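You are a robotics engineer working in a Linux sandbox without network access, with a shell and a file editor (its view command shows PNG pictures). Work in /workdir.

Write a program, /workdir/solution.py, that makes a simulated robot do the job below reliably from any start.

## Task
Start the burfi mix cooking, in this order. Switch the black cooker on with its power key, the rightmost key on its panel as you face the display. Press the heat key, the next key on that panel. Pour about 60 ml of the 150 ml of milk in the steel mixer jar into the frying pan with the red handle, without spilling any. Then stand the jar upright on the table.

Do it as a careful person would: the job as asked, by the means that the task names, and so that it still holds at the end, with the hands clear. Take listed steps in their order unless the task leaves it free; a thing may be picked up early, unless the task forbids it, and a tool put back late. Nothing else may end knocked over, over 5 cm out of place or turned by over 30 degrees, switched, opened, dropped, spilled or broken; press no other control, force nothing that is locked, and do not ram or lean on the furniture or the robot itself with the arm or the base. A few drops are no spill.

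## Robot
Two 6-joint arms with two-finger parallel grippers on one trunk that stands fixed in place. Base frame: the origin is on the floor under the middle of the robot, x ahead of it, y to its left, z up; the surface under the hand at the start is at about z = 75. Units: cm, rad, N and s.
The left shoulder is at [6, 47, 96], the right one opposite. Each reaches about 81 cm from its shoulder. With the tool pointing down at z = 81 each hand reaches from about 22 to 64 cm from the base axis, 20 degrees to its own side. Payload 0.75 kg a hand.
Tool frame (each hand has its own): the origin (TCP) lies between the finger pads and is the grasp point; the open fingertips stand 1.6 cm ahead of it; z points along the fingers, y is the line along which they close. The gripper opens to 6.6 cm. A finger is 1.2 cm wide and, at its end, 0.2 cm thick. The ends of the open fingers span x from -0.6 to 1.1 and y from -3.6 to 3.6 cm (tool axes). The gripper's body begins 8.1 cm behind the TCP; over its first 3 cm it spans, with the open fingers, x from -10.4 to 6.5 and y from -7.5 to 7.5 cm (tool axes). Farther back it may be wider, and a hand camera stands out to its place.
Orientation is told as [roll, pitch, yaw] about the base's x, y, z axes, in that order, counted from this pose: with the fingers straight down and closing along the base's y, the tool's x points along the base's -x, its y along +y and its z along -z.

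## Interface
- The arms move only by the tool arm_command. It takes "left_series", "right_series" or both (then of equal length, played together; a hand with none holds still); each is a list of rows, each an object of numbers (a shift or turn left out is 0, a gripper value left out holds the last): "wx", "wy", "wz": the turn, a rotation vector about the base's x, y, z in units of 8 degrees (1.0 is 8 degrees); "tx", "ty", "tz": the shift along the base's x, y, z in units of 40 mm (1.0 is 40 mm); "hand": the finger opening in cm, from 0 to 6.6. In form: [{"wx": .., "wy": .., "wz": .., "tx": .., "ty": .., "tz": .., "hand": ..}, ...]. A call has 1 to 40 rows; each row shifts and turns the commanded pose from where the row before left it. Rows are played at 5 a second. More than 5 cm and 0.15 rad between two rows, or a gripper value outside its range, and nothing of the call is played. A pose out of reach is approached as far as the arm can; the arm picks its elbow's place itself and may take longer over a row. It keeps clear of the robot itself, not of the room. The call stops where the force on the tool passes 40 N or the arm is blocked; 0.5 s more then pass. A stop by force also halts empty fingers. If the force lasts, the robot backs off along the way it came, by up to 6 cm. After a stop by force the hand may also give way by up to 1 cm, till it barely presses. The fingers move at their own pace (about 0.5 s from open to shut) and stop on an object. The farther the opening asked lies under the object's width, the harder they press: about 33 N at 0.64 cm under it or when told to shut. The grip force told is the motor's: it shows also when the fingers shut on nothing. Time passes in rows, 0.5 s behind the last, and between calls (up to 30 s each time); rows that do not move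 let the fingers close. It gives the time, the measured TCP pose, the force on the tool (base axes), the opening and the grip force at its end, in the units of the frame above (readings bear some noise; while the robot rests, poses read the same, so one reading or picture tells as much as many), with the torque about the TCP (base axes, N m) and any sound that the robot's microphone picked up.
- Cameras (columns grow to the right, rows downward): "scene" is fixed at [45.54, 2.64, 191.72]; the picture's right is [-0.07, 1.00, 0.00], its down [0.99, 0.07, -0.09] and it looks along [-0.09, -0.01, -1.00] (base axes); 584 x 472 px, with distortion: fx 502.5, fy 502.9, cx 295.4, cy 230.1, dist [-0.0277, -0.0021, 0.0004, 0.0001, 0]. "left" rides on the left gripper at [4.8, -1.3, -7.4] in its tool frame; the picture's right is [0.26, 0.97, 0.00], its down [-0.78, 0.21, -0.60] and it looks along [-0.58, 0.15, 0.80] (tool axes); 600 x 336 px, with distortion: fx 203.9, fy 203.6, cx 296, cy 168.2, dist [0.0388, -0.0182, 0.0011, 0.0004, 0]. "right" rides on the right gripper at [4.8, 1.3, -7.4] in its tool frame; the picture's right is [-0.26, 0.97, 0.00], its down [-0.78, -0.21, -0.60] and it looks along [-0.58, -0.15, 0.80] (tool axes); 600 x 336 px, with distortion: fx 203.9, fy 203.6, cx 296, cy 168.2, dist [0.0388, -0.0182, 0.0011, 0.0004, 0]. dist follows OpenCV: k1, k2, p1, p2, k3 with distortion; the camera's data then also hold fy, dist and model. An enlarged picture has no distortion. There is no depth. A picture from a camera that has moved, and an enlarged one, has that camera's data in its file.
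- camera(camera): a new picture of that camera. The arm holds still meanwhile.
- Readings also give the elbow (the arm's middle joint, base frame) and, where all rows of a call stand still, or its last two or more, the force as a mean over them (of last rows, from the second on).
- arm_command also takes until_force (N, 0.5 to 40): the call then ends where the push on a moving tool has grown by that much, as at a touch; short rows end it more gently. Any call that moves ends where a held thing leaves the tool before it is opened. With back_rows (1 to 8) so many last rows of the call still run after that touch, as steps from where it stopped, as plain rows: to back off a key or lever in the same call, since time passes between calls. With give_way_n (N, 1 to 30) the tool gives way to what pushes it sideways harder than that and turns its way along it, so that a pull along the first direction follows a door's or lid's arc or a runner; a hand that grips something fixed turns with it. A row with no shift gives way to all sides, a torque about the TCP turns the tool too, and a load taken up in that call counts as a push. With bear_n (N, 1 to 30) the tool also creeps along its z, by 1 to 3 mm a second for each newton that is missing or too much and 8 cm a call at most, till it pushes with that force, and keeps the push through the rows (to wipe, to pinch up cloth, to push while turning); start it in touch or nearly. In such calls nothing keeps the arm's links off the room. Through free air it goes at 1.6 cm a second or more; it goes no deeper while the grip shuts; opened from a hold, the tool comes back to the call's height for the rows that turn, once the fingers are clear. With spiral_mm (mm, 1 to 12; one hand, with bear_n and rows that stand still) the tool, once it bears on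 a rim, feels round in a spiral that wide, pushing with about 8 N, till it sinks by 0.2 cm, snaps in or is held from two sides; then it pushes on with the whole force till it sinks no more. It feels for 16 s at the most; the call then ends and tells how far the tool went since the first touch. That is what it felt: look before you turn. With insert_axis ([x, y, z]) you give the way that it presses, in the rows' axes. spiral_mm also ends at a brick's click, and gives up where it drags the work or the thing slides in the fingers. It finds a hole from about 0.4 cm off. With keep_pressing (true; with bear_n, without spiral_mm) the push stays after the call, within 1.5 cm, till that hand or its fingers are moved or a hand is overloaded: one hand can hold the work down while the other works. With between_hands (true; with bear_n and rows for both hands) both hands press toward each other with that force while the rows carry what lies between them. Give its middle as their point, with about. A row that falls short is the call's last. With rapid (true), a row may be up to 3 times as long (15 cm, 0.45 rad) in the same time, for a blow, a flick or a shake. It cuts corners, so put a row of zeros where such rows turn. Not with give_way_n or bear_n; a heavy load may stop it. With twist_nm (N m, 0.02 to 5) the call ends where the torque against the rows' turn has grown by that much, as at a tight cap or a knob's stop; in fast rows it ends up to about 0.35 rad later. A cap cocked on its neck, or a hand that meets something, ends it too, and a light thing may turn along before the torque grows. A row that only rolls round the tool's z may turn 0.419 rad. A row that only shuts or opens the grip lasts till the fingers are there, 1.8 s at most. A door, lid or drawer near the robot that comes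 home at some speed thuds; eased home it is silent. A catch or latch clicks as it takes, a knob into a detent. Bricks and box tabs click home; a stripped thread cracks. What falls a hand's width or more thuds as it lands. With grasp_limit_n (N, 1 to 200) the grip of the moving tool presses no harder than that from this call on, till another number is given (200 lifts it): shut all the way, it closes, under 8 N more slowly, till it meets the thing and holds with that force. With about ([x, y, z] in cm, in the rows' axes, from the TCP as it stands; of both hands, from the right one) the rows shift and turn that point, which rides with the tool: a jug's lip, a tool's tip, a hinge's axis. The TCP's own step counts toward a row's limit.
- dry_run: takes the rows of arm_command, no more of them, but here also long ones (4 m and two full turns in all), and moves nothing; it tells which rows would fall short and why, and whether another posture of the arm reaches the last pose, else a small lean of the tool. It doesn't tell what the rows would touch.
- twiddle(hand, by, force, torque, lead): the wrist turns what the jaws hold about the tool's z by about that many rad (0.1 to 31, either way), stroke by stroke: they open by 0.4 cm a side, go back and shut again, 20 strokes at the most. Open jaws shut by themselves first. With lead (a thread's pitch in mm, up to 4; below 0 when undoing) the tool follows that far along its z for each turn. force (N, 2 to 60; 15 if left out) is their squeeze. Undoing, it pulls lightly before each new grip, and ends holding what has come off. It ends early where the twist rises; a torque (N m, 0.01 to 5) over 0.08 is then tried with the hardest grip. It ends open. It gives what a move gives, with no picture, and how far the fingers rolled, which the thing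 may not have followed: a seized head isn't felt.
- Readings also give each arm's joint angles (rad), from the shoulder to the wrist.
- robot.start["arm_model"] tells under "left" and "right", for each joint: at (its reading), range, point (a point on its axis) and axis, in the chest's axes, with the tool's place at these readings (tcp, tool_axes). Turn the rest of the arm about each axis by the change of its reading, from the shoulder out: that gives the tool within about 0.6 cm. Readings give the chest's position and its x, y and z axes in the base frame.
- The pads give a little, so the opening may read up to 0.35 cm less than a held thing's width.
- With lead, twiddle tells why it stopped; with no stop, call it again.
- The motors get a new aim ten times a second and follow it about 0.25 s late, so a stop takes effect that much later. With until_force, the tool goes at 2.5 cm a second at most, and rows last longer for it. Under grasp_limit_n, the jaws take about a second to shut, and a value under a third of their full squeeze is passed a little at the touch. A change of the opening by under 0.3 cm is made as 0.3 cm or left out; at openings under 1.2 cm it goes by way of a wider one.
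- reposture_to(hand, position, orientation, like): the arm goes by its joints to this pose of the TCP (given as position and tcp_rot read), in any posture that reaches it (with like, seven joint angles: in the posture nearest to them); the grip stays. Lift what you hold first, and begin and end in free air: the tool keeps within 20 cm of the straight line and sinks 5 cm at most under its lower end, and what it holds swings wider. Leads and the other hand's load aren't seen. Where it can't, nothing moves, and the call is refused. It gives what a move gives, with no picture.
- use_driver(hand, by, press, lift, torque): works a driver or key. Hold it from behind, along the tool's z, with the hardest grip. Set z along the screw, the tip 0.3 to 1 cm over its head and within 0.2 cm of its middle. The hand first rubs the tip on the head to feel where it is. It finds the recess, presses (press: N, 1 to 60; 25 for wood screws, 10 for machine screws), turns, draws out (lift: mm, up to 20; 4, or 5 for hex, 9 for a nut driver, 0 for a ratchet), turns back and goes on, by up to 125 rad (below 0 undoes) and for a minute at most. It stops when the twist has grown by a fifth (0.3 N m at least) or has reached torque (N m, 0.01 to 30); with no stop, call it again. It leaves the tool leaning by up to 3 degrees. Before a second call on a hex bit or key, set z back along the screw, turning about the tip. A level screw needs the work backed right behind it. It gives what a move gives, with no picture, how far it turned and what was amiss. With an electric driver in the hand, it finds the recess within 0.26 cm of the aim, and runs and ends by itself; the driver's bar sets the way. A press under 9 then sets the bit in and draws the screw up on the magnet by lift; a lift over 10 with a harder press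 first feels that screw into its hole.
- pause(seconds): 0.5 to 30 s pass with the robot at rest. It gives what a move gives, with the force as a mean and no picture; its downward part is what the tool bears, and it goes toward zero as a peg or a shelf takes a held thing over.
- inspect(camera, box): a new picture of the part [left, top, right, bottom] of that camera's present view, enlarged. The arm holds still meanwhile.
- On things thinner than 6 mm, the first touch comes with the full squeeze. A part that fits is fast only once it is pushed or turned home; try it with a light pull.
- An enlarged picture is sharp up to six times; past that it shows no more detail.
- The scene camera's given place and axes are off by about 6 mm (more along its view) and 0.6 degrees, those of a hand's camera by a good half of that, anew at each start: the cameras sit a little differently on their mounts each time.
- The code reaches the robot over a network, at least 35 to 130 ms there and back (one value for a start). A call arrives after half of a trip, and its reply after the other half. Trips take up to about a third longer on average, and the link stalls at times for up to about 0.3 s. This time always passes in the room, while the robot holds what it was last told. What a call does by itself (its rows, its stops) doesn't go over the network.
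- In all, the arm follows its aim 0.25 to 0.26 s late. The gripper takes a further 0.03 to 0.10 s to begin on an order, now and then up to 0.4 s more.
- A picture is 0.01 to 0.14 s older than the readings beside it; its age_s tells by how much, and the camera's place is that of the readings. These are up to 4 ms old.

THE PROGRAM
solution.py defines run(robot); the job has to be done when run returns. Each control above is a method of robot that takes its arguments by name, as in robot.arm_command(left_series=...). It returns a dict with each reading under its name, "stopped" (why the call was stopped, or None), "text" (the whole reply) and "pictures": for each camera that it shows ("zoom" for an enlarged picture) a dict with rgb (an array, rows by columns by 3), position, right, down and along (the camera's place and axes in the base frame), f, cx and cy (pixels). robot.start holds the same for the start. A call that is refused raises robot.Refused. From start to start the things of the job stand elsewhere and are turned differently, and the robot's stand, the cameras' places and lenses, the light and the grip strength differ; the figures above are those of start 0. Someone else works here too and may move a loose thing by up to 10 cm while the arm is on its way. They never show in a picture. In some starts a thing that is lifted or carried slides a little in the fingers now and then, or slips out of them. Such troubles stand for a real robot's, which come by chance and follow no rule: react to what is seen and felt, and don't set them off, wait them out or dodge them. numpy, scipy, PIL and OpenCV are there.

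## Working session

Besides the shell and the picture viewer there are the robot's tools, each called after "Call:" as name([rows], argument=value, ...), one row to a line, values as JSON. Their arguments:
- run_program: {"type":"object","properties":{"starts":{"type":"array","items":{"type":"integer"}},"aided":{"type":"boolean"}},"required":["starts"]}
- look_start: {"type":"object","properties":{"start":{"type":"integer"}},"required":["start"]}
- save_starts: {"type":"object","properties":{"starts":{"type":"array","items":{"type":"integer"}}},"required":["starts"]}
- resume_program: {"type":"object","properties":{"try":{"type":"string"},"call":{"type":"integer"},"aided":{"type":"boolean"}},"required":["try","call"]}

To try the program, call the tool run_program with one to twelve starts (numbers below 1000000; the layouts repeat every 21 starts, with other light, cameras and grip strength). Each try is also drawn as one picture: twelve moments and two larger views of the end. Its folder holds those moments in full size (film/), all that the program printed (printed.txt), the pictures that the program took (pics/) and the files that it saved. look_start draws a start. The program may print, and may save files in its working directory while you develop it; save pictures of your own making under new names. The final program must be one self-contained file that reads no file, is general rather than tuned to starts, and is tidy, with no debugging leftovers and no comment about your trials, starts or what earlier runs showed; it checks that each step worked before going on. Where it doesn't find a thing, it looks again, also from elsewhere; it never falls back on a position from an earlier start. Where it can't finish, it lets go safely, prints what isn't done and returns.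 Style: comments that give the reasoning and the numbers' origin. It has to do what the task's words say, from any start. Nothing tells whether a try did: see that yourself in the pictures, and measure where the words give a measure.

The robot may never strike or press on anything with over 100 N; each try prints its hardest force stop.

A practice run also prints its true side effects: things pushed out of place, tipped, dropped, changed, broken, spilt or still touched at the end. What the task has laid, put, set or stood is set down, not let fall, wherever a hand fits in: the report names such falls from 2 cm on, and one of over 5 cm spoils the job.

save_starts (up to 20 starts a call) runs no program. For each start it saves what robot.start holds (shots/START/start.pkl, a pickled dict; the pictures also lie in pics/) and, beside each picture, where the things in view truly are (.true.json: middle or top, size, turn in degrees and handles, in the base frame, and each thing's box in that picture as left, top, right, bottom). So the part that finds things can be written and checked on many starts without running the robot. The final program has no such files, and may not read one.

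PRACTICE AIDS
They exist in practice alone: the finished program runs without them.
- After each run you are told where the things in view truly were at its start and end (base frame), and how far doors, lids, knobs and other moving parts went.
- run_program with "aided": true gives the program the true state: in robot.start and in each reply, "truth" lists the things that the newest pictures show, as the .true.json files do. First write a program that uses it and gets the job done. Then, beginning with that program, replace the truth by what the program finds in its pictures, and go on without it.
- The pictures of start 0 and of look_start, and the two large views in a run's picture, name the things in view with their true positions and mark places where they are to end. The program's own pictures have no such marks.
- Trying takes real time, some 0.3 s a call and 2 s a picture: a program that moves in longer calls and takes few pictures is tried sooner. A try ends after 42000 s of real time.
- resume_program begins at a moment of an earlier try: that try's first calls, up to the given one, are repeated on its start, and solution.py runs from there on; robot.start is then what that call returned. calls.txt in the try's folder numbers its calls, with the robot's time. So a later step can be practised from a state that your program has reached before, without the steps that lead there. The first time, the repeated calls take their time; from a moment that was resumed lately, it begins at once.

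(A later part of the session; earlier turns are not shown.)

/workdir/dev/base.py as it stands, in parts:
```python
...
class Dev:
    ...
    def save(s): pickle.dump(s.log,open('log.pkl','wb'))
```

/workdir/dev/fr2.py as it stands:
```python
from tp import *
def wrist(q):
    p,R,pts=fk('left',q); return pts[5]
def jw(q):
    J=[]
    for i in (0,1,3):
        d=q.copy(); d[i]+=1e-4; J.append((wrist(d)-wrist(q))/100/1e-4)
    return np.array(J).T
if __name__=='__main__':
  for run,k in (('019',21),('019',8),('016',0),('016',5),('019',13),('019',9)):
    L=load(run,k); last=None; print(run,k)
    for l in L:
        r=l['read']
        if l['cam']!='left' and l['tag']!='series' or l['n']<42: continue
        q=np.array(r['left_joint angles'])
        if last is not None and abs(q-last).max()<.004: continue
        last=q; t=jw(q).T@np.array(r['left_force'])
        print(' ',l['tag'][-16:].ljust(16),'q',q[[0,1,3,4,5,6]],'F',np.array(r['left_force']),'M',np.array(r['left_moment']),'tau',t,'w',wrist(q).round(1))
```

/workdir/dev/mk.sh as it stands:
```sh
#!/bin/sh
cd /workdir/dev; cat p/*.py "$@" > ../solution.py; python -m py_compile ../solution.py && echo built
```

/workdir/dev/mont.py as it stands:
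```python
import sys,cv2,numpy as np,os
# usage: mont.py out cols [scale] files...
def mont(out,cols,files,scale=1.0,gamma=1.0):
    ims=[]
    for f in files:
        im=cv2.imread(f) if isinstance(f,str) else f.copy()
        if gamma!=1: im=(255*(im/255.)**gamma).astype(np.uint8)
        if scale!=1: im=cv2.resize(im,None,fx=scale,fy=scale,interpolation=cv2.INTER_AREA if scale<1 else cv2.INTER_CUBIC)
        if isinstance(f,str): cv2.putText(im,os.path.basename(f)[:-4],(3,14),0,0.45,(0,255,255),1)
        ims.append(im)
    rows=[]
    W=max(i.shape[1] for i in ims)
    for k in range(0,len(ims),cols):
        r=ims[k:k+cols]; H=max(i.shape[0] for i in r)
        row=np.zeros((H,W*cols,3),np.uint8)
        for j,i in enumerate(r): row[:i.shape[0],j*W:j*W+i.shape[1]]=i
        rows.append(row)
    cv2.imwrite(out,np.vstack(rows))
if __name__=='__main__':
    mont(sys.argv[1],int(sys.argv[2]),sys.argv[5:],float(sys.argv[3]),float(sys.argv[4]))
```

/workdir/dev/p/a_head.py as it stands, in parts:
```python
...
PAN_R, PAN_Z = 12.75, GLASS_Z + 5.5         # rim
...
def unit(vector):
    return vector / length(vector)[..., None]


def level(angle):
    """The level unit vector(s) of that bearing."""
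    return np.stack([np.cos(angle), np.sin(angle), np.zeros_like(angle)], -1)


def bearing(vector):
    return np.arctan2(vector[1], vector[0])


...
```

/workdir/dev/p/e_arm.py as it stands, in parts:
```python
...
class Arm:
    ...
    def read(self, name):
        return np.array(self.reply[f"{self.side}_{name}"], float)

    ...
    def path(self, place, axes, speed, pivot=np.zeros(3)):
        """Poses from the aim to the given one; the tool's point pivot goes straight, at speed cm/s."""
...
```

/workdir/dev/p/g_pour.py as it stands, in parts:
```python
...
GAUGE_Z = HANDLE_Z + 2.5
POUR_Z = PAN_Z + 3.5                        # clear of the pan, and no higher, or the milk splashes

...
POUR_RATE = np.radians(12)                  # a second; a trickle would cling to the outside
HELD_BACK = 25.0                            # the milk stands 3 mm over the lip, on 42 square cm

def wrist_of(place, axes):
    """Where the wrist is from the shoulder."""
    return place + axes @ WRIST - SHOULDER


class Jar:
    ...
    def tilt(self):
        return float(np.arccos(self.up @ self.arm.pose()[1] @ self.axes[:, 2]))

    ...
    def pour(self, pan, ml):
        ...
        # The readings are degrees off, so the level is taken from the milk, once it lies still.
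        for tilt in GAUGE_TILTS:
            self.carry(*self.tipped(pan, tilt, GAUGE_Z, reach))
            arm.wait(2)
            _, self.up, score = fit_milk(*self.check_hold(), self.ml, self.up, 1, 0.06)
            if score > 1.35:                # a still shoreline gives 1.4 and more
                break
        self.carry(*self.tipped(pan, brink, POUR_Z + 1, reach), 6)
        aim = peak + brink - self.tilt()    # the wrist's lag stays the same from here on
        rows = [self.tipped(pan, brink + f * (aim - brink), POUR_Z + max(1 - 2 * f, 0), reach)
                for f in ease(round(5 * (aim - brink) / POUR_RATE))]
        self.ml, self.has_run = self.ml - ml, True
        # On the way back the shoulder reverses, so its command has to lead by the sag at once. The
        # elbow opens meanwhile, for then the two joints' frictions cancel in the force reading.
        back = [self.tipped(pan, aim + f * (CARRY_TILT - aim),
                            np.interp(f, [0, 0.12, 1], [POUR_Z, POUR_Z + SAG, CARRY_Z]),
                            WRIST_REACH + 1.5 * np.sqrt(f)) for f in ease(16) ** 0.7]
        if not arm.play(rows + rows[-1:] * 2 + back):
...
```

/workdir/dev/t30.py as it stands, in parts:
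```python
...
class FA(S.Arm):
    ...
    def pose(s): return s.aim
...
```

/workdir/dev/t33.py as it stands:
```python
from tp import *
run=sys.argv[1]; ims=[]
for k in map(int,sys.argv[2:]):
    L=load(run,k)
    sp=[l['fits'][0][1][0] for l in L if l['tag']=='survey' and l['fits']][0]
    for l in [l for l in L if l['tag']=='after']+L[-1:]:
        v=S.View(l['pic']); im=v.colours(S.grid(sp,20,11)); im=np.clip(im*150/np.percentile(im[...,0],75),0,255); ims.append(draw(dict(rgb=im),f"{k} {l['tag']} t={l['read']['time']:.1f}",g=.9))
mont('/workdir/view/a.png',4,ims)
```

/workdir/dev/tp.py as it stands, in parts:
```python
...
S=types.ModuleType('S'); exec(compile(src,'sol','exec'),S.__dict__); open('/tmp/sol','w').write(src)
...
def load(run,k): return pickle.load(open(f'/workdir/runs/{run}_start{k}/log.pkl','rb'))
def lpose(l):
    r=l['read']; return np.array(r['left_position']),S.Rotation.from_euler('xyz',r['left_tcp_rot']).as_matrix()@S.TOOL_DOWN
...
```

View /workdir/view/a.png

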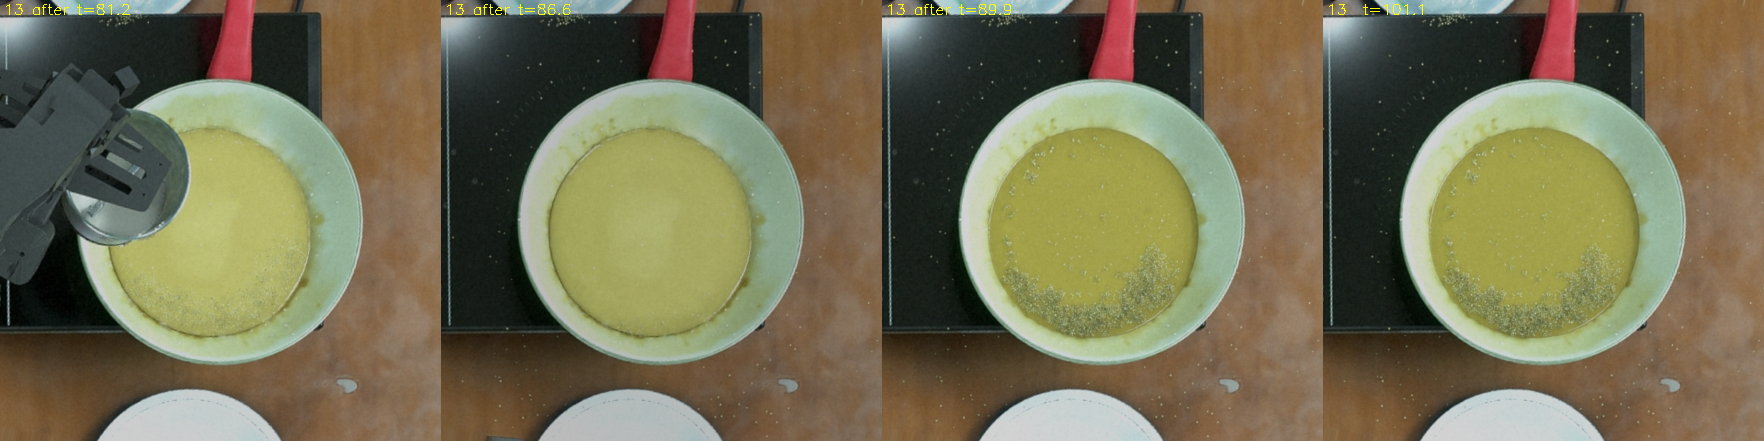

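```bash
cd /workdir/dev
cat t32.py; python t32.py; cat kin.py; cat p/e_arm.py
```

```text
from tp import *
run=sys.argv[1]
for k in map(int,sys.argv[2:]):
    L=load(run,k); mt=mount_of(L)
    g=[o for l in L if l['tag']=='locate.gauge' for n,o in l['fits'] if n=='fit_milk']
    pk=[l for l in L if l['tag']=='peak'][0]
    l=[l for l in L if l['tag']=='pour.check_hold' and l['n']<pk['n']][-1]; p,R=lpose(l)
    m,F,_=max([o for n,o in l['fits'] if n=='fit_rim'],key=lambda f:f[2]); up=[o for n,o in l['fits'] if n=='fit_milk'][0][1]
    mouth,axes=(m-p)@R,R.T@F; t26=np.degrees(np.arccos(up@F[:,2])); T26=thing(l,'mixer jar')['tilt']
    p2,R2=lpose(pk); v=lview(pk,mt)
    m2,F2,q=S.fit_rim(v,p2+R2@mouth,R2@axes,.2,.03,hinge=p2+R2@S.PINCH)
    e1=np.degrees(np.arccos(up@R2@axes[:,2])); e2=np.degrees(np.arccos(up@F2[:,2])); T=thing(pk,'mixer jar')['tilt']
    geo=S.volume(-S.WALL_R*np.tan(np.radians(T)),np.array([np.tan(np.radians(T)),0]))
    I=[0,1,3,4,5,6]
    print(k,f"g {t26:.1f}/{T26} | goal {np.degrees(S.tilt_holding(g[0][0]-71)):.1f} est {e1:.1f} refit {e2:.1f} (q {q:.2f}) true {T} | ml {g[0][0]:.0f} left {g[1][0] if g[1:] else 0:.1f} geo {geo:.1f} up",np.degrees(up[:2]).round(1),'jg',np.array(l['read']['left_joint angles'])[I],'jpk',np.array(pk['read']['left_joint angles'])[I])
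import sys; sys.path.insert(0,'/workdir/dev')
from base import *
import json
from scipy.optimize import least_squares
def truth(s):
    T={}
    for c in ['scene','left','right']:
        for t in json.load(open(f'/workdir/shots/{s}/pics/000_{c}.true.json'))['things']: T[t['name']]=t
    return T
def start(s): return pickle.load(open(f'/workdir/shots/{s}/start.pkl','rb'))
AM=start(0)['arm_model']
def fk(h,q):
    m=AM[h]; R=np.eye(3); t=np.zeros(3); pts=[]
    for i in range(7):
        a=np.array(m['axis'][i]); p=np.array(m['point'][i]); pts.append(R@p+t+[0,0,96])
        Ri=rv(a*(q[i]-m['at'][i])); t=R@(p-Ri@p)+t; R=R@Ri
    return R@np.array(m['tcp'])+t+[0,0,96], R@np.array(m['tool_axes']).T, pts
def ik(h,p,R,q0=None):
    q0=np.array(AM[h]['at'] if q0 is None else q0); I=[0,1,3,4,5,6]
    def f(x):
        q=q0.copy(); q[I]=x; pp,RR,_=fk(h,q); return np.r_[pp-p,20*logr(RR@R.T)]
    r=least_squares(f,q0[I]); q=q0.copy(); q[I]=r.x
    return q,np.linalg.norm(r.fun)
def bowl(t):
    y=np.radians(t['yaw']); c,s=np.cos(y),np.sin(y); o=np.array([-5.75,-1.05])
    return np.array(t['centre'][:2])+[c*o[0]-s*o[1],s*o[0]+c*o[1]]
if __name__=='__main__':
    for s in range(21):
        T=truth(s); b=bowl(T['frying pan']); hk=np.array(T['heat key']['centre'][:2]); hd=np.array(T['frying pan']['handles'][0][:2])
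        v=b-[6,47]
        print(s,b.round(1),'rel cooker',(b-T['induction cooker']['centre'][:2]).round(1),'D',np.hypot(*v).round(1),'az',np.degrees(np.arctan2(v[1],v[0])).round(),'to heat',np.linalg.norm(b-hk).round(1),'handle dir',np.degrees(np.arctan2(*(hd-b)[::-1])).round(),'hd-heat',(hd-hk).round(1))
# -------------------------------------------------------------------------------------- arms

def ease(count):
    """Fractions of a move, one to a row, that start and end softly."""
    return 0.5 - 0.5 * np.cos(np.pi * np.arange(1, count + 1) / count)


def zoom(robot, camera, whole, points):
    """An enlarged picture of the part of the camera's whole view that shows these points."""
    pixels = np.clip(whole.pixel(points), 0, whole.size)
    low, high = pixels.min(0), pixels.max(0)
    half = whole.size / 2 * max(((high - low) / whole.size).max(), 1 / 6)
    middle = np.clip((low + high) / 2, half, whole.size - half)
    box = [int(edge) for edge in np.r_[middle - half, middle + half]]
    return robot.inspect(camera=camera, box=box)["pictures"]["zoom"]


def overhead(robot, points=None):
    """The overhead camera's whole view, or an enlarged one of these points."""
    whole = View(robot.camera(camera="scene")["pictures"]["scene"])
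    return whole if points is None else View(zoom(robot, "scene", whole, points))


class Arm:
    """One arm with its camera. A pose is the TCP's place and the tool's axes as columns."""

    def __init__(self, robot, side):
        self.robot, self.side = robot, side
        self.reply = robot.start
        self.aim = self.pose()              # rows count from the commanded pose, so keep it
        self.mount = np.zeros(3)            # the error in the camera's given place, tool axes
        self.lens = View(robot.camera(camera=side)["pictures"][side])
        self.lens_pose = self.pose()

    def read(self, name):
        return np.array(self.reply[f"{self.side}_{name}"], float)

    def pose(self):
        return self.read("position"), Rotation.from_euler("xyz", self.read("tcp_rot")).as_matrix() @ TOOL_DOWN

    def play(self, poses, widths=(), **options):
        """Go through the poses, a row each. False if the arm was stopped or fell short."""
        rows = []
        for place, axes in poses:
            step = np.r_[(place - self.aim[0]) / 4, turn_of(axes @ self.aim[1].T) / np.radians(8)]
            rows.append(dict(zip(("tx", "ty", "tz", "wx", "wy", "wz"), map(float, step))))
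            self.aim = place, axes
        for row, width in zip(rows, widths):
            row["hand"] = float(width)
        for first in range(0, len(rows), 40):
            self.reply = self.robot.arm_command(**{self.side + "_series": rows[first:first + 40]}, **options)
            if self.reply["stopped"] or "out of reach" in self.reply["text"]:
                self.aim = self.pose()
                if "left the tool" in str(self.reply["stopped"]):
                    raise Slipped("the jar slipped out of the fingers")
                return False
        return True

    def path(self, place, axes, speed, pivot=np.zeros(3)):
        """Poses from the aim to the given one; the tool's point pivot goes straight, at speed cm/s."""
        start, end = self.aim[0] + self.aim[1] @ pivot, place + axes @ pivot
        swing = turn_of(axes @ self.aim[1].T)
        # An eased move peaks at 1.57 times its mean rate. A radian is given the time of 20 cm,
        # but a row may turn only 0.15 rad.
        seconds = 1.57 * max(length(end - start) / speed, length(swing) / min(speed / 20, 0.7))
        frames = [(f, turn(f * swing) @ self.aim[1]) for f in ease(max(2, int(np.ceil(5 * seconds))))]
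        return [(start + f * (end - start) - frame @ pivot, frame) for f, frame in frames]

    def move(self, place, axes, speed=14, widths=(), pivot=np.zeros(3)):
        """Move through free air. Friction alone can trip the force stop, so one stop is forgiven."""
        for _ in range(2):
            if self.play(self.path(place, axes, speed, pivot), widths):
                return
        raise Trouble(f"the {self.side} arm can't go on: {self.reply['stopped'] or 'out of reach'}")

    def corrected(self, place, axes):
        """The command that would bring the soft joints to this pose, by what they lag now."""
        now_place, now_axes = self.pose()
        return place + self.aim[0] - now_place, axes @ now_axes.T @ self.aim[1]

    def grip(self, *widths):
        return self.play([self.aim] * len(widths), widths)

    def wait(self, seconds):
        self.reply = self.robot.pause(seconds=seconds)

    def look(self, points=None):
        """The camera's whole view, or an enlarged one of these points, less the fingers."""
        place, axes = self.pose()
        if points is None:
            picture = self.robot.camera(camera=self.side)["pictures"][self.side]
        else:
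            as_then = self.lens_pose[0] + ((points - place) @ axes - self.mount) @ self.lens_pose[1].T
            picture = zoom(self.robot, self.side, self.lens, as_then)
        view = View(picture, axes @ self.mount)
        for side in (-1, 1):
            finger = (FINGER[FINGER[:, 2] > -5] + [0.1, self.read("width") / 2, 0]) * [1, side, 1]
            view.cover(place + finger @ axes.T)
        return view

    def park(self):
        """Stand high and to the side, out of the overhead camera's way, with the fingers open."""
        place, axes = self.aim
        self.move(np.r_[place[:2], max(place[2], PARK_Z - 6)], axes)
        self.move(np.array([24, 58 if self.side == "left" else -42, PARK_Z]), TOOL_DOWN, 20, [6.6])

    def find_fingers(self):
        """The camera sits up to 9 mm off its given place; the open fingers show by how much."""
        for _ in range(3):
            place, axes = self.pose()
            view = View(self.robot.camera(camera=self.side)["pictures"][self.side])
            offset, score = fit_fingers(view, place, axes, self.read("width"))
            if score > 1.25:                # true fits give 1.35 and more
                self.mount = -offset
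                return
            self.move(self.aim[0] + [4, 0, 0], self.aim[1])     # for another background
        print(f"The {self.side} fingers don't show clearly; its camera's place is taken as given.")

Traceback (most recent call last):
  File "/workdir/dev/t32.py", line 2, in <module>
    run=sys.argv[1]
        ~~~~~~~~^^^
IndexError: list index out of range
```

```bash
cd /workdir/dev && python t32.py 020 5 26 10 13 21 9 6 8; python t32.py 016 5 13 0 8 17 26 34;  python t32.py 019 5 26 10 1 13 21 6 8 17 11 9
```

```text
5 g 20.5/20 | goal 56.8 est 56.9 refit 56.9 (q 1.31) true 56 | ml 149 left 92.8 geo 82.4 up [2.4 3.7] jg [0.89 0.16 1.55 0.27 1.   2.87] jpk [0.69 0.44 1.57 1.38 0.58 2.06]
26 g 19.7/20 | goal 56.9 est 57.4 refit 57.4 (q 1.41) true 57 | ml 149 left 88.0 geo 77.5 up [2.5 3.2] jg [0.89 0.16 1.54 0.24 1.03 2.87] jpk [0.68 0.43 1.58 1.34 0.59 2.07]
10 g 24.3/24 | goal 56.8 est 57.0 refit 61.4 (q 1.27) true 57 | ml 149 left 87.9 geo 77.5 up [1.  3.1] jg [0.72 0.2  1.49 0.39 1.13 2.75] jpk [0.55 0.47 1.53 1.3  0.67 2.09]
13 g 21.4/21 | goal 56.9 est 57.1 refit 57.4 (q 1.44) true 59 | ml 149 left 83.5 geo 68.1 up [-2.5  0.9] jg [0.8  0.36 1.27 0.22 1.05 2.88] jpk [0.62 0.6  1.34 1.26 0.57 2.14]
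21 g 21.7/21 | goal 57.2 est 57.3 refit 57.3 (q 1.30) true 55 | ml 148 left 100.1 geo 87.5 up [4.1 1.9] jg [0.98 0.43 1.12 0.26 1.18 2.88] jpk [0.82 0.67 1.13 1.04 0.67 2.45]
9 g 22.5/22 | goal 57.1 est 57.5 refit 56.9 (q 1.35) true 57 | ml 148 left 92.2 geo 77.5 up [ 0.1 -0.2] jg [ 0.9  -0.25  2.    0.22  1.    2.89] jpk [0.66 0.1  2.03 1.44 0.56 1.88]
6 g 21.0/21 | goal 56.6 est 56.1 refit 58.4 (q 1.19) true 56 | ml 150 left 97.8 geo 82.4 up [-2.2 -1.1] jg [0.94 0.32 1.34 0.16 1.12 2.92] jpk [0.76 0.53 1.42 1.08 0.54 2.26]
8 g 20.0/20 | goal 56.3 est 57.0 refit 57.3 (q 1.49) true 58 | ml 152 left 88.1 geo 72.7 up [0.4 3.4] jg [0.82 0.42 1.19 0.22 1.05 2.89] jpk [0.64 0.65 1.23 1.21 0.57 2.24]Traceback (most recent call last):
  File "/workdir/dev/t32.py", line 7, in <module>
    l=[l for l in L if l['tag']=='pour.check_hold' and l['n']<pk['n']][-1]; p,R=lpose(l)
      ~~~~~~~~~~~~~~~~~~~~~~~~~~~~~~~~~~~~~~~~~~~~~~~~~~~~~~~~~~~~~~~~^^^^
IndexError: list index out of range
Traceback (most recent call last):
  File "/workdir/dev/t32.py", line 6, in <module>
    pk=[l for l in L if l['tag']=='peak'][0]
       ~~~~~~~~~~~~~~~~~~~~~~~~~~~~~~~~~~^^^
IndexError: list index out of range
```

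```bash
cd /workdir/dev && cat > t34.py <<'E'
from tp import *
rows=[]
for d in sorted(glob.glob('/workdir/runs/0*_start*')):
    run,k=d.split('/')[-1].split('_start'); k=int(k)
    if int(run)<int(sys.argv[1]) or not os.path.exists(d+'/log.pkl'): continue
    L=load(run,k)
    try:
        G=[(l['n'],o) for l in L if l['tag']=='locate.gauge' for n,o in l['fits'] if n=='fit_milk']
        H=[l for l in L if l['tag'].startswith('pour') and any(n=='fit_milk' for n,o in l['fits'])]
        n0=H[0]['n']; before=[o for n,o in G if n<n0][-1][0]; n1=[n for n,o in G if n>n0][0]
        n2=min([l['n'] for l in H if l['n']>n1]+[1e9]); after=[o for n,o in G if n0<n<n2][-1][0]
        H=[l for l in H if l['n']<n1]; l=H[-1] if int(run)>=20 else H[0]
    except Exception as e: continue
    p,R=lpose(l); up=[o for n,o in l['fits'] if n=='fit_milk'][0][1]
    w=S.wrist_of(p,R); rad=S.level(S.bearing(w)); tan=np.cross(S.UP,rad)
    fore=S.unit(p+R@S.WRIST-np.array(l['read']['left_elbow'])); hinge=S.unit(np.cross(fore,R[:,2]))
    st=[l for l in L if l['tag']=='take.follow'][1]; sup=st['fits'][0][1][1][:,2]; sp,sR=lpose(st); srad=S.level(S.bearing(S.wrist_of(sp,sR))); zerr=st['fits'][0][1][0][2]-85.1
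    rows.append((int(run),k,k%21,before,before-after,*np.degrees([up@rad,up@tan,np.cross(up,S.UP)@hinge,sup@srad,sup@np.cross(S.UP,srad)]),zerr))
    print("%d %3d L%2d before %.0f poured %.1f | rad %5.1f tan %5.1f hinge %5.1f | stood rad %5.1f tan %5.1f zerr %.1f"%rows[-1],flush=True)
np.save('/tmp/rows.npy',np.array(rows))
E
python t34.py 16
```

```text
16   0 L 0 before 150 poured 56.0 | rad   0.1 tan   4.8 hinge   0.0 | stood rad   0.6 tan   3.8 zerr 0.9
16  13 L13 before 149 poured 68.8 | rad  -2.6 tan  -0.7 hinge   2.4 | stood rad  -2.2 tan   1.9 zerr 0.4
16  17 L17 before 149 poured 69.7 | rad  -2.5 tan  -8.7 hinge   2.4 | stood rad  -1.2 tan  -5.9 zerr -0.2
16  26 L 5 before 148 poured 61.8 | rad  -0.8 tan   3.9 hinge   0.9 | stood rad  -0.7 tan   1.9 zerr 0.9
16  34 L13 before 150 poured 71.1 | rad  -2.5 tan  -0.9 hinge   2.4 | stood rad  -2.7 tan  -1.4 zerr 0.5
16   5 L 5 before 151 poured 61.9 | rad  -1.4 tan   4.7 hinge   1.4 | stood rad  -0.6 tan   2.5 zerr 0.7
16   8 L 8 before 154 poured 58.9 | rad  -2.2 tan   3.0 hinge   2.2 | stood rad  -3.3 tan   0.7 zerr 0.7
20  10 L10 before 149 poured 61.6 | rad  -1.3 tan   3.0 hinge   1.1 | stood rad  -1.4 tan   1.5 zerr 0.5
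20  13 L13 before 149 poured 65.7 | rad  -2.4 tan  -1.2 hinge   2.3 | stood rad  -3.0 tan  -1.2 zerr 0.5
20  21 L 0 before 148 poured 47.4 | rad   0.7 tan   4.5 hinge  -0.7 | stood rad   0.8 tan   3.6 zerr 0.9
20  26 L 5 before 149 poured 60.8 | rad  -1.0 tan   3.9 hinge   0.8 | stood rad  -0.8 tan   1.7 zerr 0.9
20   5 L 5 before 149 poured 56.7 | rad  -1.3 tan   4.2 hinge   1.1 | stood rad  -0.5 tan   2.5 zerr 0.7
20   6 L 6 before 150 poured 52.4 | rad  -0.5 tan  -2.4 hinge   0.5 | stood rad  -0.9 tan  -2.1 zerr 0.2
20   8 L 8 before 152 poured 64.1 | rad  -2.2 tan   2.6 hinge   2.1 | stood rad  -3.0 tan   0.8 zerr 0.7
20   9 L 9 before 148 poured 55.9 | rad   0.2 tan   0.0 hinge  -0.2 | stood rad  -0.0 tan   0.5 zerr 0.5
22 110 L 5 before 151 poured 55.8 | rad  -1.0 tan   4.5 hinge   0.8 | stood rad  -1.2 tan   2.3 zerr 0.8
22 131 L 5 before 147 poured 56.2 | rad  -1.3 tan   3.3 hinge   1.1 | stood rad  -0.8 tan   2.7 zerr 0.8
22 152 L 5 before 151 poured 61.3 | rad  -1.3 tan   3.9 hinge   1.1 | stood rad  -0.9 tan   2.5 zerr 0.9
22 173 L 5 before 150 poured 52.1 | rad  -0.7 tan   3.7 hinge   0.6 | stood rad  -1.3 tan   2.4 zerr 0.8
22 194 L 5 before 151 poured 51.3 | rad  -1.4 tan   4.3 hinge   1.2 | stood rad  -0.7 tan   1.8 zerr 0.9
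22 215 L 5 before 150 poured 63.6 | rad  -1.8 tan   3.8 hinge   1.6 | stood rad  -0.8 tan   2.8 zerr 0.8
22 236 L 5 before 150 poured 55.0 | rad  -0.8 tan   4.3 hinge   0.6 | stood rad  -1.2 tan   1.7 zerr 0.8
22  26 L 5 before 150 poured 61.2 | rad  -1.3 tan   4.1 hinge   1.2 | stood rad  -0.8 tan   1.7 zerr 0.9
22  47 L 5 before 148 poured 67.1 | rad  -1.1 tan   3.8 hinge   1.0 | stood rad  -0.8 tan   1.8 zerr 0.8
22   5 L 5 before 149 poured 56.2 | rad  -1.1 tan   4.1 hinge   1.0 | stood rad  -0.5 tan   2.6 zerr 0.8
22  89 L 5 before 150 poured 60.1 | rad  -1.5 tan   4.2 hinge   1.2 | stood rad  -0.6 tan   2.9 zerr 0.8
23  10 L10 before 150 poured 61.5 | rad  -1.9 tan   2.9 hinge   1.7 | stood rad  -1.3 tan   1.6 zerr 0.5
23  13 L13 before 149 poured 65.7 | rad  -2.7 tan  -0.9 hinge   2.6 | stood rad  -2.5 tan   2.1 zerr 0.3
23 152 L 5 before 150 poured 57.6 | rad  -1.6 tan   3.8 hinge   1.4 | stood rad  -1.1 tan   2.4 zerr 0.9
23  21 L 0 before 150 poured 49.7 | rad   0.6 tan   4.6 hinge  -0.5 | stood rad   0.7 tan   3.4 zerr 1.0
23  26 L 5 before 148 poured 53.2 | rad  -1.3 tan   3.6 hinge   1.1 | stood rad  -0.7 tan   1.8 zerr 0.9
23  31 L10 before 149 poured 65.5 | rad  -1.5 tan   2.8 hinge   1.3 | stood rad  -1.9 tan   1.8 zerr 0.6
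23  47 L 5 before 148 poured 56.2 | rad  -1.1 tan   3.6 hinge   0.9 | stood rad  -0.6 tan   1.9 zerr 0.8
23   5 L 5 before 150 poured 55.5 | rad  -1.4 tan   4.2 hinge   1.2 | stood rad  -0.3 tan   2.5 zerr 0.7
```

```bash
cd /workdir/dev
python t31.py 020 5 26 10 13 21 9 6 8 | grep -v "gauge est" | cut -c1-200
```

```text
==  5 zerr   0.7 panerr [ 1.5 -0.1] gauges [(149, 1.6), (93, 1.65)]
   peak est 34.1 lag [-0.3 -0.3 -0.5] F 5 t 77.8 | T 56 foot [ 0.6 -8.3 87.1] lip [ 0.7  0.5 92.3] true-read [-0.9 -0.8 -1.1]
== 26 zerr   0.9 panerr [ 1.8 -0.1] gauges [(149, 1.83), (88, 1.66)]
   peak est 33.5 lag [-0.4  0.1 -0.5] F 4 t 78.0 | T 57 foot [ 0.9 -8.  87.3] lip [ 0.9  0.9 92.4] true-read [-0.9 -0.7 -1.2]
== 10 zerr   0.5 panerr [ 0.2 -0.7] gauges [(149, 1.58), (88, 1.6)]
   peak est 33.4 lag [-0.3  0.1 -0.5] F 7 t 82.5 | T 57 foot [ 0.3 -8.8 86.9] lip [-0.7  0.  92. ] true-read [-0.8 -0.9 -0.9]
== 13 zerr   0.5 panerr [ 0.9 -1.1] gauges [(149, 1.83), (83, 1.85)]
   peak est 33.5 lag [-0.6 -0.4 -1. ] F 7 t 79.8 | T 59 foot [ 0.7 -9.8 86.9] lip [-0.6 -0.9 91.6] true-read [-0.3 -0.6 -0.6]
== 21 zerr   0.9 panerr [-1.1  2.1] gauges [(148, 1.63), (100, 1.67), (87, 1.68)]
   peak est 33.7 lag [-0.5  0.  -0.7] F 4 t 80.8 | T 55 foot [-3.5 -5.2 87.2] lip [-2.3  3.4 92.5] true-read [-0.9 -0.8 -1.2]
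   peak est 43.8 lag [ 0.1 -0.1  0.2] F 11 t 154.1 | T 57 foot [-3.2 -5.8 88.3] lip [-2.   3.  93.4] true-read [-1.1 -1.  -1.4]
==  9 zerr   0.5 panerr [-0.2  0.9] gauges [(148, 1.76), (92, 1.79)]
   peak est 34.0 lag [-0.3 -0.   0.2] F 4 t 78.4 | T 57 foot [-0.2 -7.1 88.3] lip [-0.5  1.8 93.4] true-read [-0.1 -0.2 -0.3]
==  6 zerr   0.2 panerr [1.1 0.9] gauges [(150, 1.78), (98, 1.79)]
   peak est 33.8 lag [-0.3 -0.1 -1.2] F 6 t 82.0 | T 56 foot [ 1.  -6.3 86.6] lip [ 0.8  2.5 91.8] true-read [ 0.4  0.5 -0.1]
==  8 zerr   0.7 panerr [1.3 0.2] gauges [(152, 1.78), (88, 1.8)]
   peak est 32.9 lag [-0.5 -0.3 -0.7] F 7 t 84.5 | T 58 foot [ 1.  -8.5 87.3] lip [ 0.1  0.4 92.2] true-read [-0.7 -1.  -0.9]
```

```bash
cd /workdir/dev && python - <<'E'
s=open('p/g_pour.py').read()
s=s.replace("POUR_Z = PAN_Z + 3.5                        # clear of the pan, and no higher, or the milk splashes","POUR_Z = PAN_Z + 3.5                        # clears the rim in spite of sag; from higher, milk splashes")
s=s.replace("HELD_BACK = 25.0                            # the milk stands 3 mm over the lip, on 42 square cm","HELD_BACK = 33.0                            # still above the lip as the jar turns back: 8 mm on 42 square cm")
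s=s.replace("""        aim = peak + brink - self.tilt()    # the wrist's lag stays the same from here on
""","""        # The wrist's lag stays the same from here on. But what the level is off along the arm is
        # the error of the wrist's hinge, which turns out of play as the forearm rolls.
        aim = peak + brink - self.tilt() + self.up @ level(bearing(wrist_of(*arm.pose())))
""")
open('p/g_pour.py','w').write(s)
E
./mk.sh hook2.py; python t30.py 0 5 13 17 2>&1 | tail -20
```

```text
built
0 max step [2.58 0.09 0.  ] j4 min 1.02 j6 0.64..1.53 j7 max 2.88 gauge foot [-11.76   6.58  92.  ] peak lip [-12.37  13.06 104.61] foot [-13.16  11.18  94.7 ]
5 max step [2.2  0.09 0.  ] j4 min 1.02 j6 0.61..1.54 j7 max 2.91 gauge foot [-11.24   4.33  92.  ] peak lip [ -7.18   2.83 104.61] foot [-7.77  0.88 94.7 ]
13 max step [2.2  0.09 0.  ] j4 min 1.02 j6 0.62..1.53 j7 max 2.89 gauge foot [-11.35   2.4   92.  ] peak lip [-10.94   5.71 104.61] foot [-11.28   3.7   94.7 ]
17 max step [2.2  0.09 0.  ] j4 min 1.02 j6 0.61..1.55 j7 max 2.91 gauge foot [-10.41   6.2   92.  ] peak lip [ -6.33   3.34 104.61] foot [-7.23  1.51 94.7 ]
```

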